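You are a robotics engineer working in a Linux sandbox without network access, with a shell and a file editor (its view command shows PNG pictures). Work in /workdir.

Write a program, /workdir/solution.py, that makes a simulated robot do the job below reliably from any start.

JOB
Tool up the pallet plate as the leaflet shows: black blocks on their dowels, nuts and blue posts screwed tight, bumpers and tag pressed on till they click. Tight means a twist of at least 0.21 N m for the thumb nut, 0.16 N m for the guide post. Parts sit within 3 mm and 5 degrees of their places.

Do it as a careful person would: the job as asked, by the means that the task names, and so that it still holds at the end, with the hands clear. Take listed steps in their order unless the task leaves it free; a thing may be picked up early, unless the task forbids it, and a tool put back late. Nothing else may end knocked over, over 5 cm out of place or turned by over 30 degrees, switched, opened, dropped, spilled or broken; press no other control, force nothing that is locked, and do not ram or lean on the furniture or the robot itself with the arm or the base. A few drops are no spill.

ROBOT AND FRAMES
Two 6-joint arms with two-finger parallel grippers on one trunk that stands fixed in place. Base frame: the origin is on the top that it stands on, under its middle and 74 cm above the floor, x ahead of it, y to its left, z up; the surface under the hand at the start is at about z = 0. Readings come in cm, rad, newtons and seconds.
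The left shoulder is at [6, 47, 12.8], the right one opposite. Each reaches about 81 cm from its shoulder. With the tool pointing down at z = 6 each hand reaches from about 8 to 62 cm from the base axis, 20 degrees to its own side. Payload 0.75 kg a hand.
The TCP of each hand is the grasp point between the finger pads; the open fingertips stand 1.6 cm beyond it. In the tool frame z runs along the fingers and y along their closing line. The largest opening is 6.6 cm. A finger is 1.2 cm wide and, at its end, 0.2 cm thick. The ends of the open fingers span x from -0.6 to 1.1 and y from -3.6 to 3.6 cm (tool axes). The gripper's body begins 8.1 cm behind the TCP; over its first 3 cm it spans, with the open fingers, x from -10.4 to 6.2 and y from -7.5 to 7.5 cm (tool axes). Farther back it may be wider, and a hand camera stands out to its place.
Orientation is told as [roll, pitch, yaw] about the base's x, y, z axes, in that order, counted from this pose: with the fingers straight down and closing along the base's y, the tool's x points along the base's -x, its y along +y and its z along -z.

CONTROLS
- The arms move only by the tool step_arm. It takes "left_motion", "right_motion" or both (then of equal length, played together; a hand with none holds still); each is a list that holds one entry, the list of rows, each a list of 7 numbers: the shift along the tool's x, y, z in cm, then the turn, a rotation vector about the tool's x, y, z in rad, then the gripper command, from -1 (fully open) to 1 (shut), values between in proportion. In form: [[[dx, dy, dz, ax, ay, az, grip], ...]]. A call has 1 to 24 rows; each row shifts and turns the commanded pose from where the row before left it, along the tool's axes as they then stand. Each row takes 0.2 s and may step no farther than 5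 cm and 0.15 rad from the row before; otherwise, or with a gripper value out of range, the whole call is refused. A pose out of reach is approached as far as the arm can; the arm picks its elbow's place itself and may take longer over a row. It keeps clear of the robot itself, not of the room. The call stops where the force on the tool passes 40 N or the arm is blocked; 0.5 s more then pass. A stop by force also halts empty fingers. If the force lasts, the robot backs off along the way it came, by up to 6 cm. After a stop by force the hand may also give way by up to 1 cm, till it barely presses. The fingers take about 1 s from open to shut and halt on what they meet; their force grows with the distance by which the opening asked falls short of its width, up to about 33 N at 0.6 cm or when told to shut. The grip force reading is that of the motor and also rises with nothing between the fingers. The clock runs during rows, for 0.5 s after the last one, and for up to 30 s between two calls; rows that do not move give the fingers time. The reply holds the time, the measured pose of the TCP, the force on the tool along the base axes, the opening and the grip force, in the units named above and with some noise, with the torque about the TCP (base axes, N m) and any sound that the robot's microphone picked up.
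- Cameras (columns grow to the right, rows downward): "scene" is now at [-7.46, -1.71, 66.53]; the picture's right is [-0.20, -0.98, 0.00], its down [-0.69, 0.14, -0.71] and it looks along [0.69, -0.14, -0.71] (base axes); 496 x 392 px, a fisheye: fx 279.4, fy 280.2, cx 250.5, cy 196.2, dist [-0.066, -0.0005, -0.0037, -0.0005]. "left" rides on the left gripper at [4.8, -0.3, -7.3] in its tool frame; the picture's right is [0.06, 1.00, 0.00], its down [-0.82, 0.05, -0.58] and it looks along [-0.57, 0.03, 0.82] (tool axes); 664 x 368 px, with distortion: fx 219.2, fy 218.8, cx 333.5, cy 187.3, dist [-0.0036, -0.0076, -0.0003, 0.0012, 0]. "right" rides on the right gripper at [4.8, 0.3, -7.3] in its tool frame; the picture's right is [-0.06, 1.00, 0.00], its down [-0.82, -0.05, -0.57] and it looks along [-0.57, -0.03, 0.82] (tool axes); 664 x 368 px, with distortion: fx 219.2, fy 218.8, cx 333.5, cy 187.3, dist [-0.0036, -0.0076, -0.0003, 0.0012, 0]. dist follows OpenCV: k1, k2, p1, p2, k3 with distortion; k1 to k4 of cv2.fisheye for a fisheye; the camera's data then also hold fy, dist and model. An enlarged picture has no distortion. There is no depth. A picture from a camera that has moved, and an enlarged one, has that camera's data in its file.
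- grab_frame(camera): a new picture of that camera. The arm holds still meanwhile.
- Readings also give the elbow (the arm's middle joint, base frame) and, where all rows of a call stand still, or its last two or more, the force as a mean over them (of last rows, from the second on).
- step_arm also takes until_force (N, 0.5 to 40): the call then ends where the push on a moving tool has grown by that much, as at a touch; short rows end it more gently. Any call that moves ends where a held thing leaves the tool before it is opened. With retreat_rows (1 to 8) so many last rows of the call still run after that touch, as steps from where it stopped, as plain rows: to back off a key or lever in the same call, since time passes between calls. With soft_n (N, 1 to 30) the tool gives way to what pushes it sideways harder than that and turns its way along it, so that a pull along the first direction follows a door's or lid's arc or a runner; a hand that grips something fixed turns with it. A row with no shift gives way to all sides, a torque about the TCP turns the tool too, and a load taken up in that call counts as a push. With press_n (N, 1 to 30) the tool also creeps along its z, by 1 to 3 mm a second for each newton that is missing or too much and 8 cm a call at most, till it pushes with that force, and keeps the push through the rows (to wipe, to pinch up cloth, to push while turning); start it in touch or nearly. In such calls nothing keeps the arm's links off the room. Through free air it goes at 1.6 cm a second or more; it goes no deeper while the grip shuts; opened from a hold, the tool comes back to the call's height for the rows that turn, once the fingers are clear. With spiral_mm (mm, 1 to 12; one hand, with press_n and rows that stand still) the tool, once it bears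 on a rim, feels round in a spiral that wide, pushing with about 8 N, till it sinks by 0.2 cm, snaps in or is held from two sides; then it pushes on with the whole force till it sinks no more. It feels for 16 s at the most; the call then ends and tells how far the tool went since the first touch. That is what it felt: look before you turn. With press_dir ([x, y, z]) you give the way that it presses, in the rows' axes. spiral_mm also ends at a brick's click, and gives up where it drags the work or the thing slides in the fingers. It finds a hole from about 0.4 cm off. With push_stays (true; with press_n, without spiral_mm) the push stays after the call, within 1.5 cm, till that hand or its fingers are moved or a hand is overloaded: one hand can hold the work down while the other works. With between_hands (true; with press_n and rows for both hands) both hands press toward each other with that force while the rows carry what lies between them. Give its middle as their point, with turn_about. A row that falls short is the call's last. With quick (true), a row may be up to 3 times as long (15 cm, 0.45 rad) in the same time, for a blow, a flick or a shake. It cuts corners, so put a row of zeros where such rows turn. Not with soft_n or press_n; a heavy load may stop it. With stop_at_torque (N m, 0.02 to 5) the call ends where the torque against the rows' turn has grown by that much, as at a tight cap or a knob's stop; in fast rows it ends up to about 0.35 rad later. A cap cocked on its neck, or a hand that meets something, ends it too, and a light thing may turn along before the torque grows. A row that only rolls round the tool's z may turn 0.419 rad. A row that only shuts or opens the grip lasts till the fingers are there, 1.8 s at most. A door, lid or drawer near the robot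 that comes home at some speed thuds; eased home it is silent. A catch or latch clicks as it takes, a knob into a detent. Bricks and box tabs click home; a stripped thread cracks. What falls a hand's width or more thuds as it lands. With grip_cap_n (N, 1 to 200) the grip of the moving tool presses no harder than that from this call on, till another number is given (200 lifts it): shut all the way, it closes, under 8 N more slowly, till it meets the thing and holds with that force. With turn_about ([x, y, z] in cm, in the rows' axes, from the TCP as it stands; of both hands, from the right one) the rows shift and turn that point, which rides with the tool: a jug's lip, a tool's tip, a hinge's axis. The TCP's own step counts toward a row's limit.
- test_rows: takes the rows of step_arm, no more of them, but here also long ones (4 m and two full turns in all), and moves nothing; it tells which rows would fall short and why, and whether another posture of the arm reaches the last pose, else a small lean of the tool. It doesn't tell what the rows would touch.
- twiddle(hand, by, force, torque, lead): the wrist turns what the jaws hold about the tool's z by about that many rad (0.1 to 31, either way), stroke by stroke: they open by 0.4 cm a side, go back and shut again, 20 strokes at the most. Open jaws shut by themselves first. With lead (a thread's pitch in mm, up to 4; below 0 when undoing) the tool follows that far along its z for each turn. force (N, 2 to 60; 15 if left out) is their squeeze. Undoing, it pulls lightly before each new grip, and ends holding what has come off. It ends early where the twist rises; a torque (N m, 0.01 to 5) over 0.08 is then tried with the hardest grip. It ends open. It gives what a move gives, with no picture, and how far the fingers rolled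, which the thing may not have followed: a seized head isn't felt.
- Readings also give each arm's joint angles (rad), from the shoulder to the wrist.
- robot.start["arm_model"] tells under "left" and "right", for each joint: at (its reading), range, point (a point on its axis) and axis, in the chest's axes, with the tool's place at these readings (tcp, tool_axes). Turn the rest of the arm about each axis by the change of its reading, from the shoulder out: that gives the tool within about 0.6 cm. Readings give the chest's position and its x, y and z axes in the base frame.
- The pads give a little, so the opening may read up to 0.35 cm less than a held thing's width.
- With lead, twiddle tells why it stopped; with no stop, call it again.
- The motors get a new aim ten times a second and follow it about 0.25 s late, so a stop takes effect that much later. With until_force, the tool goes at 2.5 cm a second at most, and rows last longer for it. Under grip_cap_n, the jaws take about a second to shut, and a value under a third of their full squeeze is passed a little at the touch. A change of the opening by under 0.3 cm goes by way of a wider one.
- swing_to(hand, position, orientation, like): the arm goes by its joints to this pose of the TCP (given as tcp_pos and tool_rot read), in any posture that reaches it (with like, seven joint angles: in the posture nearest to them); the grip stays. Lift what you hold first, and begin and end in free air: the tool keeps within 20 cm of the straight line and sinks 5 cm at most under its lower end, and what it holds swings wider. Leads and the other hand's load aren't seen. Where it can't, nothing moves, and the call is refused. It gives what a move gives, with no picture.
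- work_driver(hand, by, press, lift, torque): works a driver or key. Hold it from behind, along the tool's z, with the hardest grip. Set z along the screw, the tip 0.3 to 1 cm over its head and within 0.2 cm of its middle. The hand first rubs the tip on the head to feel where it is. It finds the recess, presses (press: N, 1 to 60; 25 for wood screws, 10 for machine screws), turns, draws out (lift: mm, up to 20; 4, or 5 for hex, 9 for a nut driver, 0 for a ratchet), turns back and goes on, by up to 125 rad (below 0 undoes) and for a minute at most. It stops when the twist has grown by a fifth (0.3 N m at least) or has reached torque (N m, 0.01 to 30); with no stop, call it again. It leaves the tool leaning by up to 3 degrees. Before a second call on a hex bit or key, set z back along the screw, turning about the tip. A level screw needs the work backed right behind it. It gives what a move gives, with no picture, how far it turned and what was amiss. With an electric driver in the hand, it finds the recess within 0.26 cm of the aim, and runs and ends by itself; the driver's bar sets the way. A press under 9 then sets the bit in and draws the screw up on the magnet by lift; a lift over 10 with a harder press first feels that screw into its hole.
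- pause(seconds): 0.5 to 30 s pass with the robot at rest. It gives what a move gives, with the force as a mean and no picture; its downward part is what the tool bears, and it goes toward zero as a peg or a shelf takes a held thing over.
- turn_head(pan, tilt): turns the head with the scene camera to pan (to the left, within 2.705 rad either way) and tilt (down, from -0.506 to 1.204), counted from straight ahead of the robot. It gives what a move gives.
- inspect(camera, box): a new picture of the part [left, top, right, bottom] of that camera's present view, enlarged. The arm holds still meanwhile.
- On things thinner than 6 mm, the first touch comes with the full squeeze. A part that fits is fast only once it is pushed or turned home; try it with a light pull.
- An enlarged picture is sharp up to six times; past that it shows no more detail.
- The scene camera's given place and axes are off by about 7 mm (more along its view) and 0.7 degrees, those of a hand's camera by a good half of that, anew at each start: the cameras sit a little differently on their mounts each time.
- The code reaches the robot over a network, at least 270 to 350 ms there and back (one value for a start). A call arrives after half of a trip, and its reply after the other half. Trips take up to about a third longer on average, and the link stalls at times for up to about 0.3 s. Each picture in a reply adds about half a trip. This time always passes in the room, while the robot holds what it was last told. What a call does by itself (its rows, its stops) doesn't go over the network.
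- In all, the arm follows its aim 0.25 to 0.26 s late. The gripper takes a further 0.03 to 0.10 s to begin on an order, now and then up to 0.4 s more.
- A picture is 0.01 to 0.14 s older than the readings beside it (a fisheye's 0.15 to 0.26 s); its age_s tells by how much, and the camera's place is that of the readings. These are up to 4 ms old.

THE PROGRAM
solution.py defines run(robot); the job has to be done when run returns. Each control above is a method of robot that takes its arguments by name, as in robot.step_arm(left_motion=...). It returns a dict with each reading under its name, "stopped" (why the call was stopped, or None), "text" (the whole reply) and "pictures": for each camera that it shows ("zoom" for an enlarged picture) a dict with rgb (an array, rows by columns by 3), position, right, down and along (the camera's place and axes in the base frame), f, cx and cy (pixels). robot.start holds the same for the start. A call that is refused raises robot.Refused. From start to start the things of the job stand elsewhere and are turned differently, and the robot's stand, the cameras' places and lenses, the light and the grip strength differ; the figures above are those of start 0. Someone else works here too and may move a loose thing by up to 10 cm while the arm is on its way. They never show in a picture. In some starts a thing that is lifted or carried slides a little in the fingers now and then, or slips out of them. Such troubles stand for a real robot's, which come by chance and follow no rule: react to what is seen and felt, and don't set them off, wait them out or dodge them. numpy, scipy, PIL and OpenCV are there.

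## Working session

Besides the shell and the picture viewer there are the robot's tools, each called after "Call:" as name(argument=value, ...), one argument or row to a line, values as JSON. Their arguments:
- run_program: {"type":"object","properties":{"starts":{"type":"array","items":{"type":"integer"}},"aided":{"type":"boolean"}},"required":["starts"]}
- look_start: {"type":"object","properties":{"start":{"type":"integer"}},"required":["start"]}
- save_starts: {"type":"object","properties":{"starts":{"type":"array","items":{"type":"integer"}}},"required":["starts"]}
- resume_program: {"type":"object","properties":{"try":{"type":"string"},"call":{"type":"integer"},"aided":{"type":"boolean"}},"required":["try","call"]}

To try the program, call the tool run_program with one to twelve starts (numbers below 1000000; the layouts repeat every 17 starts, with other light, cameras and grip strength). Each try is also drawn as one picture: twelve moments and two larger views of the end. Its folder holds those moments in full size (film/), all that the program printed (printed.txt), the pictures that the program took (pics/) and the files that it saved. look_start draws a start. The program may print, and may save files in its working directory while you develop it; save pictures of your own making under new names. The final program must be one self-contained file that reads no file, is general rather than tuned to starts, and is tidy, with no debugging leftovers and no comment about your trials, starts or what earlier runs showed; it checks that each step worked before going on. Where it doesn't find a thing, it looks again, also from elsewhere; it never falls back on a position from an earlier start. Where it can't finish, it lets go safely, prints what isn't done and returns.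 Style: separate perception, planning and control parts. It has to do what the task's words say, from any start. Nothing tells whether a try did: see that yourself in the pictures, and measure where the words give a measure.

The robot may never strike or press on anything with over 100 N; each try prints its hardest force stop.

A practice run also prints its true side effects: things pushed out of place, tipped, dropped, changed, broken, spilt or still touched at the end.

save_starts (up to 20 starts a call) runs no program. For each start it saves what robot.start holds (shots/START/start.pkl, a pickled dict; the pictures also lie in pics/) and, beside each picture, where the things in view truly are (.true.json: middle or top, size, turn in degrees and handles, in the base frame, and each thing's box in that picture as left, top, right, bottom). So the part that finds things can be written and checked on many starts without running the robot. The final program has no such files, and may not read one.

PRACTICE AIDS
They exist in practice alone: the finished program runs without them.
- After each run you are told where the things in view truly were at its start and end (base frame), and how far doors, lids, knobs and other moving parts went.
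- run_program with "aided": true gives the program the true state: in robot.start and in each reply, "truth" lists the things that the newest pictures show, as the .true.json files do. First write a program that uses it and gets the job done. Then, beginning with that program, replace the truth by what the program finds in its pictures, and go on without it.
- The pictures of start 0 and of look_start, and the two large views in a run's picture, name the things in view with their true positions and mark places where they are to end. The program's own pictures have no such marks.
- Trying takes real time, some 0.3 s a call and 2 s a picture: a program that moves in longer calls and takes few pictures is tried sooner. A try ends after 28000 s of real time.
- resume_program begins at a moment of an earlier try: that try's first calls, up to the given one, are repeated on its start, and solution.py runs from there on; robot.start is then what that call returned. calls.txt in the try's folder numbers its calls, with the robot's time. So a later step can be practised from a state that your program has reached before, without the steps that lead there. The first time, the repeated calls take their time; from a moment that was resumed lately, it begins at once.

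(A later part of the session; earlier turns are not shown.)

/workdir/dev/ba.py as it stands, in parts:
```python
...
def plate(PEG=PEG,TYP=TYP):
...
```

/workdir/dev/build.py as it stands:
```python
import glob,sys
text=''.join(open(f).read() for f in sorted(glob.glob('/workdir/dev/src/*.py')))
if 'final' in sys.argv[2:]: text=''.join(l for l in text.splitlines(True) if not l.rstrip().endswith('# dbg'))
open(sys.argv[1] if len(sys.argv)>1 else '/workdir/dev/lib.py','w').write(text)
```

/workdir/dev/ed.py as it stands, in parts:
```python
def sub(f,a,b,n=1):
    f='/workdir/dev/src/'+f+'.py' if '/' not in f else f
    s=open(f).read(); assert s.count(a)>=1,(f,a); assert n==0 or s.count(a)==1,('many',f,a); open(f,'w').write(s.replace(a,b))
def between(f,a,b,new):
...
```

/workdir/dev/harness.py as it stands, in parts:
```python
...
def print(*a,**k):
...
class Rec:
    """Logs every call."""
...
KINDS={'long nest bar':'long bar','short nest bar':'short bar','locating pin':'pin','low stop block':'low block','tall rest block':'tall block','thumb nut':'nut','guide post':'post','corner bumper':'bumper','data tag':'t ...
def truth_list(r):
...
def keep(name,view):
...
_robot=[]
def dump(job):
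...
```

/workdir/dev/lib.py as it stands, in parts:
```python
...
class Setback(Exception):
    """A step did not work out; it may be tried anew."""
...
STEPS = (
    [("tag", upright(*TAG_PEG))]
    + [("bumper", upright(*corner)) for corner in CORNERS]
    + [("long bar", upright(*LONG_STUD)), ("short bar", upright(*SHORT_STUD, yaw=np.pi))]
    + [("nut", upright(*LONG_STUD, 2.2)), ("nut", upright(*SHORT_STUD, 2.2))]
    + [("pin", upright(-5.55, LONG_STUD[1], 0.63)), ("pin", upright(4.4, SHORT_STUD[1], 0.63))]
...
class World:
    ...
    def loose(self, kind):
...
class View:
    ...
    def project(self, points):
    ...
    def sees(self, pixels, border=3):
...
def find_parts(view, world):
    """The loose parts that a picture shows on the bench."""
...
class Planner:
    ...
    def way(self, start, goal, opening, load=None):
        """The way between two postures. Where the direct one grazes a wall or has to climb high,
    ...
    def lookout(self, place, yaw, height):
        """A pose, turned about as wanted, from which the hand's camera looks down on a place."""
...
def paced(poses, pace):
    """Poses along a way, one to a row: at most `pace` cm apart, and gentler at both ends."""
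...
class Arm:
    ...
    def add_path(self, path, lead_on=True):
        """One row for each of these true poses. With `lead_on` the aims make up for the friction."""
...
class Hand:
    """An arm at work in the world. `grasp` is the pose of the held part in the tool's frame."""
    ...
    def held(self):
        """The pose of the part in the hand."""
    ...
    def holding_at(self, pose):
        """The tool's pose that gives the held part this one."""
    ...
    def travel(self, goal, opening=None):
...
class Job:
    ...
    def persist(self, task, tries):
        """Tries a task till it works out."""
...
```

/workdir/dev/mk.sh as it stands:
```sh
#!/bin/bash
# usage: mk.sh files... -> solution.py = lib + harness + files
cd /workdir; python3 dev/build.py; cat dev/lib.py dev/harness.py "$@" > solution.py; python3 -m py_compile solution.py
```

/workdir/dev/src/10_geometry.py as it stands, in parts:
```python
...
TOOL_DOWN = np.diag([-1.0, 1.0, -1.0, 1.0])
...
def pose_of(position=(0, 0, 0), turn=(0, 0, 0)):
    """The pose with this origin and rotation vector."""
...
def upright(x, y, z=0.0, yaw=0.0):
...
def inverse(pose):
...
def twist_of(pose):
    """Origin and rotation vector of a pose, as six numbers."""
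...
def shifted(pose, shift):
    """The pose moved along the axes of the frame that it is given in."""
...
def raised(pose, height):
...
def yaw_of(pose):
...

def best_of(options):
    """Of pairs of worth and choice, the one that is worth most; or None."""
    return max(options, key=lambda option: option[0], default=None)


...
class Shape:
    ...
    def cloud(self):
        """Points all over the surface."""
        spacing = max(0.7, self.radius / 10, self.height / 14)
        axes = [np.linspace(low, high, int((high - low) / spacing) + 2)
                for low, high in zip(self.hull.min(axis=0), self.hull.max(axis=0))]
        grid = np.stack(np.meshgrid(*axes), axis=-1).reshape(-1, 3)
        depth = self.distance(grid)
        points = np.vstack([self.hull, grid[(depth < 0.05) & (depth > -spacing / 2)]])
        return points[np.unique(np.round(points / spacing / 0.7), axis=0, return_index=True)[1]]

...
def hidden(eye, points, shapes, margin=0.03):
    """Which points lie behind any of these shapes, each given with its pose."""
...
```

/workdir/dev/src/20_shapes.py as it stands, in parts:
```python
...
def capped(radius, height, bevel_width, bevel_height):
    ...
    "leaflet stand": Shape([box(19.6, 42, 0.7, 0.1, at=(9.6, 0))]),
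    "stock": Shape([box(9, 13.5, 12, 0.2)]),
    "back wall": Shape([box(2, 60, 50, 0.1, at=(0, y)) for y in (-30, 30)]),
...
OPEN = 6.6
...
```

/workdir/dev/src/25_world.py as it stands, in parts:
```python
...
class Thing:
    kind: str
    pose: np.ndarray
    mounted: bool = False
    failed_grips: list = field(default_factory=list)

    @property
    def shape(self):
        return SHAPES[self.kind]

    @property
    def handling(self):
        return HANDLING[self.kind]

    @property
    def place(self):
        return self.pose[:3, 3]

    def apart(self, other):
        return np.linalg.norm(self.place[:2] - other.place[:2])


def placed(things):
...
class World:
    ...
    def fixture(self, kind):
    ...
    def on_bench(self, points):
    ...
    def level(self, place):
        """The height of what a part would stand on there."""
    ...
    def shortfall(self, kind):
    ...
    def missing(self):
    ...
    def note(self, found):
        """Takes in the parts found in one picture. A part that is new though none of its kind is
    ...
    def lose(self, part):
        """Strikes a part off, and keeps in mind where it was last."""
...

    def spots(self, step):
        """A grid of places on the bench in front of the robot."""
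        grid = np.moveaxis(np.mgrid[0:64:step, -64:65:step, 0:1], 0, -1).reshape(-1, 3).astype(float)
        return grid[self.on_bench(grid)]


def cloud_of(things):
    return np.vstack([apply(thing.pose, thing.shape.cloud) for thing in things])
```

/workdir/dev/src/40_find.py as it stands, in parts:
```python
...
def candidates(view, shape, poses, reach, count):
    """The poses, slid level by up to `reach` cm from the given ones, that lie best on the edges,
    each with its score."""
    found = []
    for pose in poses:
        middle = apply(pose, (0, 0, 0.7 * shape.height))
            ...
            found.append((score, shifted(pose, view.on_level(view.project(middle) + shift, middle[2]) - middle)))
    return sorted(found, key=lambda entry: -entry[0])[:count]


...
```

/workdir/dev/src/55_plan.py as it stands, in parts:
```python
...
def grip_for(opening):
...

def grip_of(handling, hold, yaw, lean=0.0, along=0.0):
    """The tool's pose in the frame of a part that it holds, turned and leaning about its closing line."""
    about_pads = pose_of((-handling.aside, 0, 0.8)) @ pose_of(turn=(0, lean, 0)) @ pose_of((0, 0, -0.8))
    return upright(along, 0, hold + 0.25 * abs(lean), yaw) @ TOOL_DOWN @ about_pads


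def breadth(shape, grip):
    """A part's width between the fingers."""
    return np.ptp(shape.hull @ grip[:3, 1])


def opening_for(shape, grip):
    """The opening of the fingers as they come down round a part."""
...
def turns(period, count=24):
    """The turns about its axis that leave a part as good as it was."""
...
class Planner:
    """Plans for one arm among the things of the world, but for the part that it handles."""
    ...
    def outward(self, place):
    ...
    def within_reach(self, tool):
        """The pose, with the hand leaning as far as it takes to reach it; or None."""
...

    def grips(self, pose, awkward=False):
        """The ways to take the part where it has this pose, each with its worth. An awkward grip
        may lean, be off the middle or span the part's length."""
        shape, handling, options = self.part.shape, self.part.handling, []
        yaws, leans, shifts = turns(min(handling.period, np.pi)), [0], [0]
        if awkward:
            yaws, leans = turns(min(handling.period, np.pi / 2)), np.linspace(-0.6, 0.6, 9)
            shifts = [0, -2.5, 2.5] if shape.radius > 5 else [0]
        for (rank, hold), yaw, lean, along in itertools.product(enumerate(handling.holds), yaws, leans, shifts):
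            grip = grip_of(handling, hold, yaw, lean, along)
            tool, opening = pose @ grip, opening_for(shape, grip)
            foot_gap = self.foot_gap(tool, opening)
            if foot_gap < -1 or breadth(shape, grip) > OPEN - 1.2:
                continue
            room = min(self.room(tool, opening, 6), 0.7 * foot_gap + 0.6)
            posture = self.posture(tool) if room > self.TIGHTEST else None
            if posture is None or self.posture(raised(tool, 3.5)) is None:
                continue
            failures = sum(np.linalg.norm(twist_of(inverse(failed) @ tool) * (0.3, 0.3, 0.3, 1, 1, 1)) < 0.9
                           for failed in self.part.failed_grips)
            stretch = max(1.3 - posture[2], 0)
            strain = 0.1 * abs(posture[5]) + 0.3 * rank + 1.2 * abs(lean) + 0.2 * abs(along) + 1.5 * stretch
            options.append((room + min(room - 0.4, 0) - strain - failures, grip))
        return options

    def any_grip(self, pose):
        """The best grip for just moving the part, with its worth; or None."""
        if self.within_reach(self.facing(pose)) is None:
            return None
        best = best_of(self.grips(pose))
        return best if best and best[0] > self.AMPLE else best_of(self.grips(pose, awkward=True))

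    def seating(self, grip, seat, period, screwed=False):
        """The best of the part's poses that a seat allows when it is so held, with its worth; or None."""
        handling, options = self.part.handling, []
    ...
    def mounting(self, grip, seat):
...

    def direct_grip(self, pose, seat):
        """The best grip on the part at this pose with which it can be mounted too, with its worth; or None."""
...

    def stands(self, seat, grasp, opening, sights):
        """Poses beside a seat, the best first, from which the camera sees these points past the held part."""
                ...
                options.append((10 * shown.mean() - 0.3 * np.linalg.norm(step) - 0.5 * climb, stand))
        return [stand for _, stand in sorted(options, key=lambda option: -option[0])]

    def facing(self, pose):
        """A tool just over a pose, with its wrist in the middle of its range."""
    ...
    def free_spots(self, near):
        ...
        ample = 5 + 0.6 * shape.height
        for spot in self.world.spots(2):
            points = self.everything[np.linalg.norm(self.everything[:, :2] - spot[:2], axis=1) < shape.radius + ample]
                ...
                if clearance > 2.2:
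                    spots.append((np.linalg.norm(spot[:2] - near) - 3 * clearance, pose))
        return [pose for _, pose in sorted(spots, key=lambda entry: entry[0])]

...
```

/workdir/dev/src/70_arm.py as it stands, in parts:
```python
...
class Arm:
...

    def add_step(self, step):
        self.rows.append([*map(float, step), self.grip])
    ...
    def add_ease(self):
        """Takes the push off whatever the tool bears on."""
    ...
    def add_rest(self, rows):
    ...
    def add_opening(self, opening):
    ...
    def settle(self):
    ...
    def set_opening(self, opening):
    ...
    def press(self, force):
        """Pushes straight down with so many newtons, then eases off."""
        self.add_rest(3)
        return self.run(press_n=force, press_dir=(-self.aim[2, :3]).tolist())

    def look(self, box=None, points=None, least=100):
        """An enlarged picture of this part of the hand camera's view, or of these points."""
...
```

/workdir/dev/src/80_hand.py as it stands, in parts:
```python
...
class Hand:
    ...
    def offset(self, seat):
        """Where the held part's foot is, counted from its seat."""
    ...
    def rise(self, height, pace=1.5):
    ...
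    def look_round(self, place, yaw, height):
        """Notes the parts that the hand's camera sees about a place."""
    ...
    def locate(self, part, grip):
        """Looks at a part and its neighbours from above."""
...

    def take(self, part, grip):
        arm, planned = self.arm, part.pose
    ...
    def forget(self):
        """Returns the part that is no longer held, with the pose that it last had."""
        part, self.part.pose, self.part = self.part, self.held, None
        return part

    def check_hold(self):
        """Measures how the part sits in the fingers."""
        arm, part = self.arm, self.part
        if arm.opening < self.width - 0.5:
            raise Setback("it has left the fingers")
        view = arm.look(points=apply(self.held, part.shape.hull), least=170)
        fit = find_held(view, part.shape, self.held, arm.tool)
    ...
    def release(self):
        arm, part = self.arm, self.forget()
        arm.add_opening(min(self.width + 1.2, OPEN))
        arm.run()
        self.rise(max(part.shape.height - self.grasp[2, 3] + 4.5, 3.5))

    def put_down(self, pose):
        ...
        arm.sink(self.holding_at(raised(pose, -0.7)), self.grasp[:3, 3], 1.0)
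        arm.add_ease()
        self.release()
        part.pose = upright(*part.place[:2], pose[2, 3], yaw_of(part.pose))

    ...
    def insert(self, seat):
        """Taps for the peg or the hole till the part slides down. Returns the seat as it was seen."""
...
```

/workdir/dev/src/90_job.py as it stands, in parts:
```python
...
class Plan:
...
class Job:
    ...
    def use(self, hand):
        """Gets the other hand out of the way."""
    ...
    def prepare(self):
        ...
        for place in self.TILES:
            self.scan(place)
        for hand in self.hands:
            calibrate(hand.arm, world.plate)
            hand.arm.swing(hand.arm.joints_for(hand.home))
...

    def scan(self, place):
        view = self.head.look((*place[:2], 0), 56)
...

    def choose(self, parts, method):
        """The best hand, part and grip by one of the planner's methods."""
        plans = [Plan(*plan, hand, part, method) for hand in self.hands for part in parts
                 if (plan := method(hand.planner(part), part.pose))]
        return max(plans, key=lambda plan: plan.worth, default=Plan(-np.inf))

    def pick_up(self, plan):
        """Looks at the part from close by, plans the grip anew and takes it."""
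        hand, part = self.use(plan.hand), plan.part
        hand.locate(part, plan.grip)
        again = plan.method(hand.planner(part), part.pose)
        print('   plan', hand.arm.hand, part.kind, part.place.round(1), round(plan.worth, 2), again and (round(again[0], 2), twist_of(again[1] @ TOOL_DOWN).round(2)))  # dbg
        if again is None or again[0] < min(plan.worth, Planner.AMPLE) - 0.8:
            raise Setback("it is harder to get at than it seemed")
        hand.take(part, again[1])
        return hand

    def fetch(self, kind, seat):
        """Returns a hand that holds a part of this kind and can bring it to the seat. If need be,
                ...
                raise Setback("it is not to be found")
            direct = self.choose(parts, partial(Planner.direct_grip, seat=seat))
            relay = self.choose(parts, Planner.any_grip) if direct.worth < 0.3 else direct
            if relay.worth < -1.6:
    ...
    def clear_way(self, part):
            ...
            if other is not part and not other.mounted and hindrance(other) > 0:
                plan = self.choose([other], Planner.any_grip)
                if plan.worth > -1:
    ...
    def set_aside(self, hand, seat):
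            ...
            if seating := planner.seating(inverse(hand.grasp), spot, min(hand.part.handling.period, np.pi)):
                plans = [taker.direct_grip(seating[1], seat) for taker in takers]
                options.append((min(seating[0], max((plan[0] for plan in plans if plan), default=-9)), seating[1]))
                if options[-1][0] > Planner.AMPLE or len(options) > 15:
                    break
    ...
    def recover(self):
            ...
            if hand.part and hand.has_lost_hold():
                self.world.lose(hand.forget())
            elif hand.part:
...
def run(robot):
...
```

```bash
cd /workdir/dev; cat ed.py; cp -r src src_021; cat > /tmp/e1.py <<'E'
import sys; sys.path.insert(0,'/workdir/dev')
from ed import *
sub('10_geometry.py','''        """Points all over the surface."""''','''        """Points all over the surface; of those close together, the highest."""''')
sub('10_geometry.py','''        points = np.vstack([self.hull, grid[(depth < 0.05) & (depth > -spacing / 2)]])
''','''        points = np.vstack([self.hull[np.argsort(-self.hull[:, 2])], grid[(depth < 0.05) & (depth > -spacing / 2)]])
''')
sub('10_geometry.py','''def best_of(options):
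    """Of pairs of worth and choice, the one that is worth most; or None."""
    return max(options, key=lambda option: option[0], default=None)
''','''def ranked(options):
    """Pairs of worth and choice, the best first."""
    return sorted(options, key=lambda option: -option[0])


def best_of(options):
    return max(options, key=lambda option: option[0], default=None)
''')
sub('25_world.py' if 'failed_grips: list' in open('src/25_world.py').read() else '20_shapes.py','''    failed_grips: list = field(default_factory=list)
''','''    failed_grips: list = field(default_factory=list)
    barred_grips: list = field(default_factory=list)
''')
sub('20_shapes.py','''    "stock": Shape''','''    "snag": capped(1.5, 2.0, 0.1, 0.1),
    "stock": Shape''')
# planner
sub('55_plan.py','''def grip_of(handling, hold, yaw, lean=0.0, along=0.0):
    """The tool's pose in the frame of a part that it holds, turned and leaning about its closing line."""
    about_pads = pose_of((-handling.aside, 0, 0.8)) @ pose_of(turn=(0, lean, 0)) @ pose_of((0, 0, -0.8))
    return upright(along, 0, hold + 0.25 * abs(lean), yaw) @ TOOL_DOWN @ about_pads
''','''def grip_of(handling, hold, yaw, lean=0.0, along=0.0):
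    """The tool's pose in the frame of a part that it holds: turned, leaning about its closing line,
    and moved along the part's side."""
    about_pads = pose_of((along - handling.aside, 0, 0.8)) @ pose_of(turn=(0, lean, 0)) @ pose_of((0, 0, -0.8))
    return upright(0, 0, hold + 0.25 * abs(lean), yaw) @ TOOL_DOWN @ about_pads


def unlikeness(tool, other):
    return np.linalg.norm(twist_of(inverse(tool) @ other) * (0.3, 0.3, 0.3, 1, 1, 1))
''')
between('55_plan.py','    def grips(self, pose, awkward=False):','    def seating(','''    def grips(self, pose, awkward=False):
        """The ways to take the part where it has this pose, each with its worth. An awkward grip
        may lean, be off the middle or span the part's length."""
        part, shape, handling, options = self.part, self.part.shape, self.part.handling, []
        yaws, leans, shares = turns(min(handling.period, np.pi)), [0], [0]
        if awkward:
            yaws, leans = turns(min(handling.period, np.pi / 2)), np.linspace(-0.75, 0.75, 11)
            shares = [0, -1, 1] if handling.period else [0]
        for (rank, hold), yaw, lean, share in itertools.product(enumerate(handling.holds), yaws, leans, shares):
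            along = share * min(np.max(shape.hull @ (np.cos(yaw), np.sin(yaw), 0)) / 2, 2.5)
            grip = grip_of(handling, hold, yaw, lean, along)
            tool, opening = pose @ grip, opening_for(shape, grip)
            foot_gap = self.foot_gap(tool, opening)
            barred = any(unlikeness(tool, other) < 0.13 for other in part.barred_grips)
            if barred or foot_gap < -1 or breadth(shape, grip) > OPEN - 1.2:
                continue
            room = min(self.room(tool, opening, 6), 0.6 * foot_gap + 0.45)
            posture = self.posture(tool) if room > self.TIGHTEST else None
            if posture is None or self.posture(raised(tool, 3.5)) is None:
                continue
            failures = sum(unlikeness(tool, other) < 0.9 for other in part.failed_grips)
            stretch = max(1.3 - posture[2], 0)
            strain = 0.1 * abs(posture[5]) + 0.3 * rank + 1.2 * abs(lean) + 0.4 * abs(share) + 1.5 * stretch
            options.append((room + min(room - 0.4, 0) - strain - failures, grip))
        return ranked(options)

    def any_grips(self, pose):
        """The grips for just moving the part, each with its worth, the best first."""
        if self.within_reach(self.facing(pose)) is None:
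            return []
        options = self.grips(pose)
        return options if options and options[0][0] > self.AMPLE else self.grips(pose, awkward=True)

''')
between('55_plan.py','    def direct_grip(self, pose, seat):','    def stands(','''    def direct_grips(self, pose, seat):
        """The grips on the part at this pose with which it can be mounted too, each with its worth, the best first."""
        if self.posture(self.facing(seat)) is None or self.within_reach(self.facing(pose)) is None:
            return []
        handling, mountings, options = self.part.handling, {}, []
        for awkward in (False,) if handling.fastening == "screw" else (False, True):
            options = []
            for worth, grip in self.grips(pose, awkward):
                key = tuple(np.round(grip[:3].ravel() if handling.period else grip[2], 1))
                if key not in mountings:
                    mountings[key] = self.mounting(grip, seat)
                if mountings[key]:
                    options.append((worth, mountings[key][0], grip))
            if any(worth > self.AMPLE for worth, _, _ in options):
                break
        easiest = max((ease for _, ease, _ in options), default=0)
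        return ranked((worth + 0.6 * (ease - easiest), grip) for worth, ease, grip in options)

''')
sub('55_plan.py','''        return [stand for _, stand in sorted(options, key=lambda option: -option[0])]''','''        return [stand for _, stand in ranked(options)] or [over]''')
sub('55_plan.py','''                    spots.append((np.linalg.norm(spot[:2] - near) - 3 * clearance, pose))
        return [pose for _, pose in sorted(spots, key=lambda entry: entry[0])]''','''                    spots.append((3 * clearance - np.linalg.norm(spot[:2] - near), pose))
        return [pose for _, pose in ranked(spots)]''')
sub('40_find.py','''    return sorted(found, key=lambda entry: -entry[0])[:count]''','''    return ranked(found)[:count]''')
# arm
sub('70_arm.py','''        self.add_rest(3)
        return self.run(press_n=force, press_dir=(-self.aim[2, :3]).tolist())
''','''        self.add_rest(3)
        self.run(press_n=force, press_dir=(-self.aim[2, :3]).tolist())
        self.settle()
''')
sub('70_arm.py','''    def add_step(self, step):''','''    def could_pass(self, postures, opening):
        """Whether the robot, which keeps clear of itself, would let the arm pass through these postures."""
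        aims = [self.aim, *map(self.command, [*np.linspace(self.goal, postures[0], 8)[1:-1], *postures])]
        rows = [[*twist_of(inverse(first) @ second).tolist(), grip_for(opening)] for first, second in zip(aims, aims[1:])]
        text = self.robot.test_rows(**{self.hand + "_motion": [rows]})["text"]
        short = re.findall(r"\\d+", " ".join(re.findall(r"fall short: row ([\\d, ]+)", text)))
        return all(int(row) <= len(rows) - len(postures) for row in short)

    def add_step(self, step):''')
# hand
sub('80_hand.py','''    def take(self, part, grip):''','''    def can_take(self, part, grip):
        """Asks the robot whether the fingers would get down there, with a little to spare."""
        planner = self.planner(part)
        tool = shifted(part.pose @ grip, (*-0.15 * planner.outward(part.place), -0.3))
        postures = [joints for height in (6, 4.5, 3, 1.5, 0) if (joints := planner.posture(raised(tool, height))) is not None]
        if postures and self.arm.could_pass(postures, opening_for(part.shape, grip)):
            return True
        part.barred_grips.append(part.pose @ grip)
        return False

    def take(self, part, grip):''')
sub('80_hand.py','''        part, self.part.pose, self.part = self.part, self.held, None
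        return part
''','''        part, self.part.pose, self.part = self.part, self.held, None
        return part

    def withdraw(self):
        """Goes straight up and clear of a part that has left the fingers, and takes it to stand below them."""
        part = self.forget()
        part.pose = upright(*part.place[:2], self.world.level(part.place), yaw_of(part.pose))
        self.rise(max(part.place[2] + part.shape.height + 5 - self.arm.tool[2, 3], 1))
''')
sub('80_hand.py','''        arm.add_ease()
        self.release()
        part.pose = upright(''','''        if self.offset(pose)[2] > 0.35:
            arm.press(6)
        if self.offset(pose)[2] > 0.45:
            self.world.fixtures.append(Thing("snag", pose))
            raise Setback("something is in the way where it was to be set down")
        arm.add_ease()
        self.release()
        part.pose = upright(''')
sub('80_hand.py','''        arm, part = self.arm, self.forget()
        arm.add_opening(min(self.width + 1.2, OPEN))
        arm.run()
''','''        arm, part = self.arm, self.forget()
        arm.add_rest(1)
        arm.set_opening(min(self.width + 1.2, OPEN))
''')
# job
between('90_job.py','    def choose(self, parts, method):','    def fetch(','''    def choose(self, parts, method):
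        """The best hand, part and grip by one of the planner's methods."""
        plans = [Plan(*options[0], hand, part, method) for hand in self.hands for part in parts
                 if (options := method(hand.planner(part), part.pose))]
        return max(plans, key=lambda plan: plan.worth, default=Plan(-np.inf))

    def pick_up(self, plan):
        """Looks at the part from close by, plans the grip anew and takes it."""
        hand, part = self.use(plan.hand), plan.part
        hand.locate(part, plan.grip)
        for worth, grip in plan.method(hand.planner(part), part.pose):
            if worth > min(plan.worth, Planner.AMPLE) - 0.8 and hand.can_take(part, grip):
                print('   plan', hand.arm.hand, part.kind, part.place.round(1), round(plan.worth, 2), round(worth, 2), twist_of(grip @ TOOL_DOWN).round(2), 'barred', len(part.barred_grips))  # dbg
                hand.take(part, grip)
                return hand
        raise Setback("it is harder to get at than it seemed")

''')
sub('90_job.py','Planner.direct_grip,','Planner.direct_grips,')
sub('90_job.py','self.choose(parts, Planner.any_grip)','self.choose(parts, Planner.any_grips)')
sub('90_job.py','self.choose([other], Planner.any_grip)','self.choose([other], Planner.any_grips)')
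sub('90_job.py','''                plans = [taker.direct_grip(seating[1], seat) for taker in takers]
                options.append((min(seating[0], max((plan[0] for plan in plans if plan), default=-9)), seating[1]))
''','''                worths = [worth for taker in takers for worth, _ in taker.direct_grips(seating[1], seat)]
                options.append((min(seating[0], max(worths, default=-9)), seating[1]))
''')
sub('90_job.py','''                self.world.lose(hand.forget())''','''                hand.withdraw()''')
between('90_job.py','    def scan(self, place):','    def choose(','''    def scan(self, place, span):
        view = self.head.look((*place[:2], 0), span)
        keep('tile', view)  # dbg
        self.world.note(find_parts(view, self.world))

    def seek(self):
        """Looks for the parts that are missing, beginning where one was lost: with the head, with the
        hands where the head cannot see, with the head more closely, and with the hands everywhere."""
        world, eye = self.world, self.head.lens.eye
        print('   seek', world.missing(), [(p.kind, p.place.round()) for p in world.parts if world.shortfall(p.kind) < 0], self.robot.t)  # dbg
        last_seen = [part.place for part in world.lost if part.kind in world.missing()][-1:]
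        origin = (last_seen or [world.fixture("post holder").place])[0]
        spots, tiles = (world.spots(step, origin) for step in (3, 16))
        spots = spots[~hidden(eye, spots + (0, 0, 2.5), placed(world.fixtures), -0.1)]
        self.seek_by_head(last_seen, 40)
        self.seek_by_hand(spots[np.linalg.norm(spots - origin, axis=1) < 12 * len(last_seen)])
        self.seek_by_head(self.TILES * len(last_seen), 56)
        self.seek_by_hand(spots[hidden(eye, spots + (0, 0, 1), placed(world.parts), 0.5)], 4)
        self.seek_by_head(tiles, 32)
        self.seek_by_hand(spots)
        print('   sought', world.missing(), self.robot.t)  # dbg

    def seek_by_head(self, places, span):
        for place in places:
            if self.world.missing():
                self.use(None)
                self.scan(place, span)

    def seek_by_hand(self, spots, most_looks=99):
        world = self.world
        for _ in range(most_looks):
            if not len(spots) or not world.missing():
                break
            spot, spots = spots[0], spots[1:]
            hand = min(self.hands, key=lambda hand: np.linalg.norm(hand.arm.chain.shoulder - spot))
            try:
                view = self.use(hand).look_round(spot, yaw_of(hand.planner().facing(pose_of(spot)) @ TOOL_DOWN), 18)
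            except Setback:
                spots = spots[np.linalg.norm(spots - spot, axis=1) > 5]
                continue
            shown = view.sees(view.project(spots), 30) & ~hidden(view.eye, spots + (0, 0, 1), placed(world.parts), 1)
            spots = spots[~shown | (np.linalg.norm(spots - spot, axis=1) > 14)]

''')
sub('90_job.py','''            self.scan(place)
        for hand in self.hands:
            calibrate''','''            self.scan(place, 56)
        for hand in self.hands:
            calibrate''')
between('25_world.py','    def spots(self, step):','def cloud_of','''    def spots(self, step, near):
        """A grid of places on the bench in front of the robot, those near a place first."""
        grid = np.moveaxis(np.mgrid[step // 2:64:step, -64:65:step, 0:1], 0, -1).reshape(-1, 3).astype(float)
        grid = grid[self.on_bench(grid)]
        return grid[np.argsort(np.linalg.norm(grid[:, :2] - near[:2], axis=1))]


''')
sub('55_plan.py','self.world.spots(2):','self.world.spots(2, near):')
E
python3 /tmp/e1.py && cd .. && dev/mk.sh && grep -n "failed_grips\|barred" dev/src/*.py | cut -c1-140
```

```text
def sub(f,a,b,n=1):
    f='/workdir/dev/src/'+f+'.py' if '/' not in f else f
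    s=open(f).read(); assert s.count(a)>=1,(f,a); assert n==0 or s.count(a)==1,('many',f,a); open(f,'w').write(s.replace(a,b))
def between(f,a,b,new):
    f='/workdir/dev/src/'+f+'.py'
    s=open(f).read(); i=s.index(a); j=s.index(b,i) if b else len(s); open(f,'w').write(s[:i]+new+s[j:])Traceback (most recent call last):
  File "/tmp/e1.py", line 3, in <module>
    sub('10_geometry.py','''        """Points all over the surface."""''','''        """Points all over the surface; of those close together, the highest."""''')
    ~~~^^^^^^^^^^^^^^^^^^^^^^^^^^^^^^^^^^^^^^^^^^^^^^^^^^^^^^^^^^^^^^^^^^^^^^^^^^^^^^^^^^^^^^^^^^^^^^^^^^^^^^^^^^^^^^^^^^^^^^^^^^^^^^^^^^^^^^^^^^^^^^^^^^^^^^^^^^
  File "/workdir/dev/ed.py", line 3, in sub
    s=open(f).read(); assert s.count(a)>=1,(f,a); assert n==0 or s.count(a)==1,('many',f,a); open(f,'w').write(s.replace(a,b))
      ~~~~^^^
FileNotFoundError: [Errno 2] No such file or directory: '/workdir/dev/src/10_geometry.py.py'
```

```bash
cd /workdir/dev; cat > ed.py <<'E'
def path(f): return f if '/' in f else '/workdir/dev/src/'+f+('' if f.endswith('.py') else '.py')
def sub(f,a,b,n=1):
    f=path(f); s=open(f).read(); assert s.count(a)>=1,(f,a); assert n==0 or s.count(a)==1,('many',f,a); open(f,'w').write(s.replace(a,b))
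def between(f,a,b,new):
    f=path(f); s=open(f).read(); i=s.index(a); j=s.index(b,i) if b else len(s); open(f,'w').write(s[:i]+new+s[j:])
E
python3 /tmp/e1.py && cd .. && dev/mk.sh && grep -n "failed_grips\|barred" dev/src/*.py | cut -c1-140
```

```text
dev/src/25_world.py:47:    failed_grips: list = field(default_factory=list)
dev/src/25_world.py:48:    barred_grips: list = field(default_factory=list)
dev/src/55_plan.py:214:            barred = any(unlikeness(tool, other) < 0.13 for other in part.barred_grips)
dev/src/55_plan.py:215:            if barred or foot_gap < -1 or breadth(shape, grip) > OPEN - 1.2:
dev/src/55_plan.py:221:            failures = sum(unlikeness(tool, other) < 0.9 for other in part.failed_grips)
dev/src/80_hand.py:95:        part.barred_grips.append(part.pose @ grip)
dev/src/80_hand.py:113:            part.failed_grips.append(tool)
dev/src/80_hand.py:119:            part.failed_grips.append(tool)
dev/src/90_job.py:121:                print('   plan', hand.arm.hand, part.kind, part.place.round(1), round(plan.worth, 2), round(worth, 2),
dev/src/90_job.py:157:        part.failed_grips.clear()
```

```bash
cd /workdir; cat > dev/e13.py <<'E'
def run(robot):
    robot=Rec(robot); _robot.append(robot); c0=_time.process_time()
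    g=np.random.default_rng(int(abs(robot.start['right_tcp_pos'][0]*1000+robot.start['left_tcp_pos'][1]*777)))
    job=Job(robot); _robot.append(job); w=job.world
    job.persist(job.prepare,2); dump(job)
    order=sorted(STEPS,key=lambda s:{'low block':0,'tall block':1,'post':2,'pin':3}.get(s[0],4+g.random()))
    for kind,place in order:
        seat=w.plate@place; print('==',kind,robot.t); got=[]
        try:
            if not job.persist(lambda: got.append(job.fetch(kind,seat)),3):
                for p in w.loose(kind)[:1]: p.mounted=True
                continue
            h=got[0]; arm=h.arm; part=h.part; pl=h.planner()
            m=pl.mounting(inverse(h.grasp),seat)[1]
            goal=h.holding_at(raised(m,part.handling.entry+2.2))
            path=paced([arm.wanted,*pl.way(arm.goal,pl.posture(goal),arm.opening,(part.shape,h.grasp))],3.0)
            k=int(g.integers(1,len(path)-1)); arm.add_path(path[:k]); arm.grip=grip_for(min(h.width+1.5,OPEN)); arm.add_path(path[k:k+1]); arm.add_rest(3); arm.run()
            foot=h.held[:3,3]; h.withdraw(); arm.set_opening(OPEN)
            job.use(None); v=job.head.look((*foot[:2],0),40); keep('drop head '+kind,v)
            T=[t for t in truth_list(robot.last) if KINDS.get(t['name'])==kind]
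            known=[p.place[:2] for p in w.parts if p.kind==kind and p is not part]
            T=[t for t in T if all(np.linalg.norm(np.array(t['centre'][:2])-q)>2.5 for q in known)]
            t=min(T,key=lambda t:np.linalg.norm(np.array(t['centre'][:2])-foot[:2]),default=None)
            print('DROP',kind,'from',foot.round(1),'level',w.level(foot),'->',t and (t['centre'],t['tilt'],t['yaw'],t['foot_top_z']))
            part.mounted=True
            if t is None: continue
            c=np.array(t['centre']); part.pose=upright(c[0],c[1],w.level(c),np.radians(t['yaw'])+np.pi/2*('bar' in kind))
            if t['tilt']>3:
                part.pose=upright(c[0],c[1],t['foot_top_z'][1]-part.shape.height)
                keep('drop close '+kind,job.head.look((*c[:2],c[2]),22))
                f=yaw_of(h.planner().facing(pose_of(c))@TOOL_DOWN)
                for dy in (0,1.6,-1.6):
                    h.travel(h.planner().lookout(np.r_[c[:2],0],f+dy,15),OPEN); arm.settle()
                    keep('drop wide '+kind,arm.look(Hand.WIDE))
                    r=max(part.shape.radius,part.shape.height/2)+2.5
                    keep('drop near '+kind,arm.look(points=c+r*np.array([[1,1,0],[-1,1,0],[1,-1,0],[-1,-1,0]])))
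                if kind=='post': w.fixtures+=[Thing('snag',upright(c[0]+a,c[1]+b,t['foot_top_z'][1]-2)) for a in (-5,0,5) for b in (-5,0,5)]
            dump(job)
        except Setback as e: print('setback',e)
        except Exception: print(traceback.format_exc())
    print('END',robot.t,'cpu',round(_time.process_time()-c0))
E
dev/mk.sh dev/e13.py
```

```text
(no output)
```

Call:
run_program(
  starts=[4,5,6,7,9,11,15,16],
  aided=true,
)

```text
start 4: the program ran to its end; ended at 1273 s after 681 calls; force stops 3, the hardest at 58 N; side effects: none; picture: runs/022_start4/film.png
truly, at the start (base frame, cm): long nest bar middle [22.1, 35.2, 1.1], turned 0.0 degrees; low stop block middle [9.7, -1.4, 1.8], turned -167.0 degrees; short nest bar middle [23.4, 51.2, 1.1], turned -121.0 degrees; locating pin middle [47.6, 35.7, 2.2], turned -56.0 degrees; low stop block middle [17.0, -21.6, 1.8], turned 55.0 degrees; tall rest block middle [26.3, -38.9, 4.8], turned 92.0 degrees; thumb nut middle [43.2, 25.5, 0.8], turned -156.0 degrees; thumb nut middle [33.0, 54.6, 0.8], turned 135.0 degrees; guide post middle [37.5, -20.4, 7.7], turned -90.0 degrees; guide post middle [37.5, -27.6, 7.7], turned -90.0 degrees; corner bumper middle [44.2, -32.9, 1.0], turned 93.0 degrees; corner bumper middle [20.0, -31.9, 1.0], turned -138.0 degrees; corner bumper middle [24.7, -26.2, 1.0], turned 126.0 degrees; corner bumper middle [11.9, -36.5, 1.0], turned -12.0 degrees; data tag middle [42.1, 50.7, 0.6], turned 29.0 degrees; leaflet middle [56.5, -3.4, 13.3], turned -84.0 degrees
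truly, at the end (base frame, cm): long nest bar middle [28.6, 28.5, 1.8], turned -41.0 degrees; locating pin middle [40.3, 15.6, 0.8], turned -9.0 degrees; low stop block middle [9.8, -1.5, 1.8], turned -166.0 degrees; short nest bar middle [29.8, 46.2, 1.1], turned -114.0 degrees; locating pin middle [23.3, 17.1, 2.0], turned -75.0 degrees; low stop block middle [10.8, -14.0, 2.4], turned -162.0 degrees; tall rest block middle [22.3, -18.9, 1.8], turned -2.0 degrees; thumb nut middle [32.8, 18.6, 2.0], turned -159.0 degrees; thumb nut middle [35.9, 50.7, 0.8], turned 130.0 degrees; guide post middle [33.1, -6.7, 8.1], turned -28.0 degrees; guide post middle [25.2, -30.5, 1.5], turned 95.0 degrees; corner bumper middle [44.2, -30.9, 1.0], turned 79.0 degrees; corner bumper middle [20.7, 20.5, 2.2], turned -76.0 degrees; corner bumper middle [18.7, -26.0, 1.0], turned -80.0 degrees; corner bumper middle [16.9, -26.8, 1.0], turned -166.0 degrees; data tag middle [24.5, 7.1, 1.8], turned -119.0 degrees

start 5: the program ran to its end; ended at 2162 s after 1019 calls; force stops 0; side effects: none; picture: runs/022_start5/film.png
truly, at the start (base frame, cm): long nest bar middle [6.5, 14.7, 1.1], turned 94.0 degrees; locating pin middle [43.4, 17.9, 2.2], turned 127.0 degrees; low stop block middle [10.1, -11.9, 1.8], turned -147.0 degrees; short nest bar middle [16.5, 34.7, 1.1], turned -137.0 degrees; locating pin middle [24.8, 29.9, 2.2], turned -108.0 degrees; low stop block middle [42.3, -9.2, 1.8], turned -10.0 degrees; tall rest block middle [51.8, -34.8, 4.8], turned -71.0 degrees; thumb nut middle [26.4, 48.1, 0.8], turned 75.0 degrees; thumb nut middle [49.4, 44.3, 0.8], turned -61.0 degrees; guide post middle [37.5, -20.4, 7.7], turned -90.0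 degrees; guide post middle [37.5, -27.6, 7.7], turned -90.0 degrees; corner bumper middle [20.9, -36.4, 1.0], turned 66.0 degrees; corner bumper middle [25.9, -42.4, 1.0], turned 37.0 degrees; corner bumper middle [37.4, -34.5, 1.0], turned -169.0 degrees; corner bumper middle [43.7, -49.3, 1.0], turned 66.0 degrees; data tag middle [47.6, 30.0, 0.6], turned 5.0 degrees
truly, at the end (base frame, cm): long nest bar middle [17.1, 14.0, 2.0], turned -133.0 degrees; locating pin middle [45.0, 17.4, 0.8], turned 167.0 degrees; low stop block middle [14.3, -0.9, 2.4], turned 20.0 degrees; short nest bar middle [24.5, 25.5, 2.0], turned -129.0 degrees; locating pin middle [24.4, 17.1, 2.0], turned 11.0 degrees; low stop block middle [42.9, -8.9, 1.2], turned -47.0 degrees; tall rest block middle [27.4, -9.7, 4.8], turned 78.0 degrees; thumb nut middle [26.7, 43.3, 0.8], turned -105.0 degrees; thumb nut middle [49.4, 39.3, 0.8], turned 75.0 degrees; guide post middle [40.1, -11.6, 3.4], turned -31.0 degrees; guide post middle [17.6, -21.3, 1.5], turned -96.0 degrees; corner bumper middle [21.4, 17.7, 2.2], turned -174.0 degrees; corner bumper middle [9.5, -1.5, 1.0], turned -146.0 degrees; corner bumper middle [14.2, 6.7, 1.0], turned -167.0 degrees; corner bumper middle [43.1, -50.3, 1.0], turned -17.0 degrees; data tag middle [45.3, 25.4, 0.6], turned -13.0 degrees

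start 6: the program ran to its end; ended at 1576 s after 799 calls; force stops 0; side effects: none; picture: runs/022_start6/film.png
truly, at the start (base frame, cm): long nest bar middle [22.8, 50.3, 1.1], turned 32.0 degrees; locating pin middle [20.7, 38.2, 2.2], turned 83.0 degrees; low stop block middle [27.5, -21.0, 1.8], turned -9.0 degrees; short nest bar middle [11.9, 29.7, 1.1], turned -156.0 degrees; locating pin middle [44.6, 47.0, 2.2], turned 83.0 degrees; low stop block middle [20.0, -18.5, 1.8], turned -105.0 degrees; tall rest block middle [47.4, -25.2, 4.8], turned 109.0 degrees; thumb nut middle [60.7, 30.3, 0.8], turned -142.0 degrees; thumb nut middle [39.0, 54.2, 0.8], turned -15.0 degrees; guide post middle [37.5, -20.4, 7.7], turned -90.0 degrees; guide post middle [37.5, -27.6, 7.7], turned -90.0 degrees; corner bumper middle [28.0, -29.1, 1.0], turned 176.0 degrees; corner bumper middle [41.7, -34.7, 1.0], turned 171.0 degrees; corner bumper middle [43.6, -10.2, 1.0], turned -112.0 degrees; corner bumper middle [21.5, -25.9, 1.0], turned 148.0 degrees; data tag middle [33.1, 30.8, 0.6], turned 119.0 degrees
truly, at the end (base frame, cm): long nest bar middle [22.9, 14.9, 4.5], turned -95.0 degrees; locating pin middle [34.4, 26.3, 0.8], turned -143.0 degrees; low stop block middle [29.8, -22.7, 1.8], turned -16.0 degrees; short nest bar middle [23.3, 14.7, 2.3], turned -120.0 degrees; locating pin middle [43.2, 35.9, 0.8], turned -5.0 degrees; low stop block middle [19.2, -18.7, 2.4], turned 132.0 degrees; tall rest block middle [42.9, -18.8, 4.8], turned 75.0 degrees; thumb nut middle [12.9, -8.0, 0.8], turned 158.0 degrees; thumb nut middle [33.8, 14.3, 2.0], turned -54.0 degrees; guide post middle [34.3, -8.4, 8.1], turned -13.0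 degrees; guide post middle [24.3, -23.6, 6.9], turned -63.0 degrees; corner bumper middle [21.3, -9.7, 2.2], turned -133.0 degrees; corner bumper middle [11.0, 1.6, 1.0], turned 56.0 degrees; corner bumper middle [29.9, 30.7, 1.0], turned 19.0 degrees; corner bumper middle [34.1, -26.8, 1.0], turned 8.0 degrees; data tag middle [32.1, 31.9, 0.6], turned 122.0 degrees

start 7: the program ran to its end; ended at 3189 s after 1381 calls; force stops 0; side effects: none; picture: runs/022_start7/film.png
truly, at the start (base frame, cm): long nest bar middle [36.4, 18.6, 1.1], turned -104.0 degrees; low stop block middle [33.7, -45.2, 1.8], turned -172.0 degrees; short nest bar middle [27.6, 31.9, 1.1], turned 170.0 degrees; locating pin middle [7.3, 14.8, 2.2], turned -61.0 degrees; low stop block middle [51.3, -30.8, 1.8], turned -149.0 degrees; tall rest block middle [4.5, -31.3, 4.8], turned -153.0 degrees; thumb nut middle [18.0, 21.9, 0.8], turned 48.0 degrees; thumb nut middle [39.3, 36.4, 0.8], turned 104.0 degrees; guide post middle [37.5, -30.4, 7.7], turned -90.0 degrees; guide post middle [37.5, -37.6, 7.7], turned -90.0 degrees; corner bumper middle [45.3, -43.1, 1.0], turned 161.0 degrees; corner bumper middle [30.9, -57.4, 1.0], turned 86.0 degrees; corner bumper middle [20.3, -35.7, 1.0], turned -43.0 degrees; corner bumper middle [50.9, -23.4, 1.0], turned -74.0 degrees; data tag middle [16.1, 37.9, 0.6], turned 95.0 degrees; leaflet middle [57.0, 1.2, 13.3], turned -94.0 degrees
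truly, at the end (base frame, cm): long nest bar middle [36.1, 18.0, 1.1], turned -97.0 degrees; locating pin middle [34.1, -0.1, 2.0], turned -49.0 degrees; low stop block middle [25.8, -17.3, 2.9], turned 104.0 degrees; short nest bar middle [14.1, -0.7, 1.1], turned -180.0 degrees; locating pin middle [10.9, 11.8, 2.2], turned -70.0 degrees; low stop block middle [42.9, -20.1, 1.8], turned -111.0 degrees; tall rest block middle [9.6, -23.4, 3.6], turned 35.0 degrees; thumb nut middle [27.4, 9.0, 2.0], turned 37.0 degrees; thumb nut middle [12.4, -14.4, 0.8], turned 45.0 degrees; guide post middle [25.0, -4.7, 2.7], turned -132.0 degrees; guide post middle [44.8, -3.2, 1.5], turned 5.0 degrees; corner bumper middle [23.6, 1.2, 2.2], turned -90.0 degrees; corner bumper middle [33.7, -49.5, 1.0], turned 144.0 degrees; corner bumper middle [22.3, 2.8, 2.2], turned 26.0 degrees; corner bumper middle [56.7, -21.2, 1.0], turned -112.0 degrees; data tag middle [16.6, 37.4, 0.6], turned 98.0 degrees

start 9: the program ran to its end; ended at 1946 s after 957 calls; force stops 0; side effects: none; picture: runs/022_start9/film.png
truly, at the start (base frame, cm): long nest bar middle [40.3, 47.6, 1.1], turned -96.0 degrees; locating pin middle [43.3, 32.4, 2.2], turned 124.0 degrees; low stop block middle [47.2, -30.6, 1.8], turned -73.0 degrees; short nest bar middle [8.1, 30.1, 1.1], turned -73.0 degrees; locating pin middle [46.0, -3.4, 2.2], turned 77.0 degrees; low stop block middle [8.7, -33.9, 1.8], turned 16.0 degrees; tall rest block middle [12.5, -19.6, 4.8], turned -18.0 degrees; thumb nut middle [49.1, 38.6, 0.8], turned 42.0 degrees; thumb nut middle [24.2, 21.3, 0.8], turned 12.0 degrees; guide post middle [37.5, -30.4, 7.7], turned -90.0 degrees; guide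 post middle [37.5, -37.6, 7.7], turned -90.0 degrees; corner bumper middle [22.8, -34.3, 1.0], turned 142.0 degrees; corner bumper middle [27.9, -57.9, 1.0], turned -176.0 degrees; corner bumper middle [16.2, -38.1, 1.0], turned -42.0 degrees; corner bumper middle [17.9, -30.7, 1.0], turned 50.0 degrees; data tag middle [16.1, 37.9, 0.6], turned -122.0 degrees
truly, at the end (base frame, cm): long nest bar middle [42.4, 37.8, 2.0], turned -96.0 degrees; locating pin middle [43.3, 32.4, 2.2], turned 115.0 degrees; low stop block middle [45.5, -24.8, 2.4], turned -6.0 degrees; short nest bar middle [13.8, 18.4, 1.1], turned -78.0 degrees; locating pin middle [32.6, -1.7, 2.0], turned 101.0 degrees; low stop block middle [11.9, -24.5, 1.2], turned -108.0 degrees; tall rest block middle [12.2, -19.4, 4.8], turned -19.0 degrees; thumb nut middle [22.2, 0.6, 2.0], turned -45.0 degrees; guide post middle [36.9, -20.8, 2.7], turned 131.0 degrees; guide post middle [34.3, -11.1, 8.1], turned -115.0 degrees; corner bumper middle [23.1, -30.3, 1.0], turned 174.0 degrees; corner bumper middle [27.5, 2.7, 2.2], turned -78.0 degrees; corner bumper middle [11.8, 5.8, 1.0], turned -91.0 degrees; corner bumper middle [28.7, -31.0, 1.0], turned -17.0 degrees; data tag middle [19.9, 27.4, 0.6], turned 148.0 degrees; stock box middle [66.0, 42.6, 9.0], turned -87.0 degrees

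start 11: the program ran to its end; ended at 1783 s after 994 calls; force stops 0; side effects: none; picture: runs/022_start11/film.png
truly, at the start (base frame, cm): long nest bar middle [6.2, 30.3, 1.1], turned 49.0 degrees; locating pin middle [21.5, 51.0, 2.2], turned -143.0 degrees; low stop block middle [14.4, -1.4, 1.8], turned -158.0 degrees; short nest bar middle [32.1, 53.5, 1.1], turned 55.0 degrees; locating pin middle [42.7, 5.2, 2.2], turned -123.0 degrees; low stop block middle [27.9, -47.8, 1.8], turned -140.0 degrees; tall rest block middle [55.8, -29.6, 4.8], turned 47.0 degrees; thumb nut middle [47.5, 34.6, 0.8], turned 143.0 degrees; thumb nut middle [21.0, 45.2, 0.8], turned -20.0 degrees; guide post middle [37.5, -20.4, 7.7], turned -90.0 degrees; guide post middle [37.5, -27.6, 7.7], turned -90.0 degrees; corner bumper middle [19.2, -19.6, 1.0], turned -142.0 degrees; corner bumper middle [43.4, -29.8, 1.0], turned 59.0 degrees; corner bumper middle [13.9, -36.7, 1.0], turned 88.0 degrees; corner bumper middle [15.1, -11.7, 1.0], turned -37.0 degrees; data tag middle [29.0, 40.0, 0.6], turned -81.0 degrees
truly, at the end (base frame, cm): long nest bar middle [13.4, 26.2, 1.1], turned 6.0 degrees; locating pin middle [29.2, 28.0, 0.8], turned -166.0 degrees; low stop block middle [15.0, -1.5, 1.8], turned -153.0 degrees; short nest bar middle [34.1, 40.9, 2.2], turned 170.0 degrees; locating pin middle [35.8, 8.7, 3.4], turned -97.0 degrees; low stop block middle [50.3, -23.5, 1.2], turned 145.0 degrees; tall rest block middle [47.6, -12.3, 3.6], turned 76.0 degrees; thumb nut middle [44.6, 20.4, 1.4], turned -58.0 degrees; thumb nut middle [10.8, 5.8, 0.8], turned 118.0 degrees; guide post middle [32.4, -11.2, 2.7], turned 170.0 degrees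; guide post middle [23.3, -23.8, 6.9], turned -101.0 degrees; corner bumper middle [19.2, -19.6, 1.0], turned -140.0 degrees; corner bumper middle [18.1, 17.0, 1.0], turned -122.0 degrees; corner bumper middle [28.3, -19.1, 1.0], turned -165.0 degrees; corner bumper middle [27.5, 8.5, 2.2], turned 43.0 degrees; data tag middle [21.5, 12.8, 1.8], turned -85.0 degrees

start 15: the program ran to its end; ended at 967 s after 525 calls; force stops 0; side effects: none; picture: runs/022_start15/film.png
truly, at the start (base frame, cm): long nest bar middle [24.5, 46.7, 1.1], turned -21.0 degrees; locating pin middle [41.6, 40.9, 2.2], turned 89.0 degrees; low stop block middle [7.8, -13.7, 1.8], turned 43.0 degrees; short nest bar middle [12.4, 26.7, 1.1], turned 161.0 degrees; locating pin middle [31.6, 26.4, 2.2], turned 18.0 degrees; low stop block middle [59.4, -26.4, 1.8], turned 135.0 degrees; tall rest block middle [13.0, 0.5, 4.8], turned 102.0 degrees; thumb nut middle [23.2, 24.1, 0.8], turned 166.0 degrees; thumb nut middle [48.6, 38.2, 0.8], turned -91.0 degrees; guide post middle [37.5, -25.4, 7.7], turned -90.0 degrees; guide post middle [37.5, -32.6, 7.7], turned -90.0 degrees; corner bumper middle [24.2, -36.9, 1.0], turned -142.0 degrees; corner bumper middle [52.7, -22.6, 1.0], turned 29.0 degrees; corner bumper middle [9.4, -23.2, 1.0], turned -151.0 degrees; corner bumper middle [19.4, -45.3, 1.0], turned 72.0 degrees; data tag middle [26.5, 35.1, 0.6], turned -31.0 degrees
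truly, at the end (base frame, cm): long nest bar middle [33.2, 36.3, 1.1], turned -61.0 degrees; locating pin middle [44.4, 12.1, 0.8], turned 91.0 degrees; low stop block middle [13.5, -11.5, 1.8], turned 30.0 degrees; short nest bar middle [14.7, 22.1, 1.1], turned 179.0 degrees; locating pin middle [27.4, 16.8, 3.4], turned -22.0 degrees; low stop block middle [57.4, -24.4, 1.8], turned 151.0 degrees; tall rest block middle [11.8, 0.2, 1.8], turned 83.0 degrees; thumb nut middle [27.6, 13.4, 2.0], turned 167.0 degrees; thumb nut middle [32.7, 17.1, 2.0], turned -19.0 degrees; guide post middle [35.2, -10.2, 2.7], turned 180.0 degrees; guide post middle [24.8, -23.2, 6.9], turned -74.0 degrees; corner bumper middle [23.8, -22.8, 14.7], turned -45.0 degrees; corner bumper middle [19.9, 8.9, 2.2], turned -143.0 degrees; corner bumper middle [18.4, -1.8, 1.0], turned -8.0 degrees; corner bumper middle [28.1, -57.0, 1.0], turned -118.0 degrees; data tag middle [30.7, 21.3, 0.6], turned -20.0 degrees

start 16: the program ran to its end; ended at 1844 s after 946 calls; force stops 0; side effects: none; picture: runs/022_start16/film.png
truly, at the start (base frame, cm): long nest bar middle [43.0, 15.1, 1.1], turned 178.0 degrees; low stop block middle [20.6, -46.2, 1.8], turned -63.0 degrees; short nest bar middle [14.5, 30.4, 1.1], turned 49.0 degrees; locating pin middle [33.4, 58.8, 2.2], turned 103.0 degrees; low stop block middle [15.4, -9.6, 1.8], turned -174.0 degrees; tall rest block middle [49.3, -28.3, 4.8], turned 5.0 degrees; thumb nut middle [32.5, 29.8, 0.8], turned -123.0 degrees; thumb nut middle [28.4, 55.0, 0.8], turned 114.0 degrees; guide post middle [37.5, -20.4, 7.7], turned -90.0 degrees; guide post middle [37.5, -27.6, 7.7], turned -90.0 degrees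; corner bumper middle [0.4, -10.1, 1.0], turned -78.0 degrees; corner bumper middle [48.2, -36.5, 1.0], turned -146.0 degrees; corner bumper middle [23.8, -21.2, 1.0], turned -38.0 degrees; corner bumper middle [31.8, -23.2, 1.0], turned 8.0 degrees; data tag middle [31.0, 44.6, 0.6], turned 179.0 degrees; leaflet middle [61.0, 4.6, 13.3], turned -91.0 degrees
truly, at the end (base frame, cm): long nest bar middle [43.0, 15.1, 1.1], turned 178.0 degrees; low stop block middle [25.5, -43.8, 1.8], turned -102.0 degrees; short nest bar middle [25.8, 14.1, 3.7], turned 102.0 degrees; locating pin middle [41.0, 26.9, 0.8], turned 167.0 degrees; low stop block middle [15.7, -9.4, 1.8], turned -172.0 degrees; tall rest block middle [45.6, -28.7, 3.6], turned 166.0 degrees; thumb nut middle [14.1, 4.2, 0.8], turned -151.0 degrees; thumb nut middle [32.7, 49.5, 0.8], turned 115.0 degrees; guide post middle [29.3, -1.4, 8.1], turned 0.0 degrees; guide post middle [25.8, -23.3, 6.9], turned -65.0 degrees; corner bumper middle [41.9, -22.4, 1.0], turned -172.0 degrees; corner bumper middle [18.4, 0.3, 1.0], turned -86.0 degrees; corner bumper middle [31.8, -22.7, 1.0], turned 8.0 degrees; data tag middle [29.7, 24.8, 1.3], turned -54.0 degrees; leaflet middle [61.0, 4.6, 13.3], turned -91.0 degrees; stock box middle [66.0, 52.6, 9.0], turned -87.0 degrees
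```

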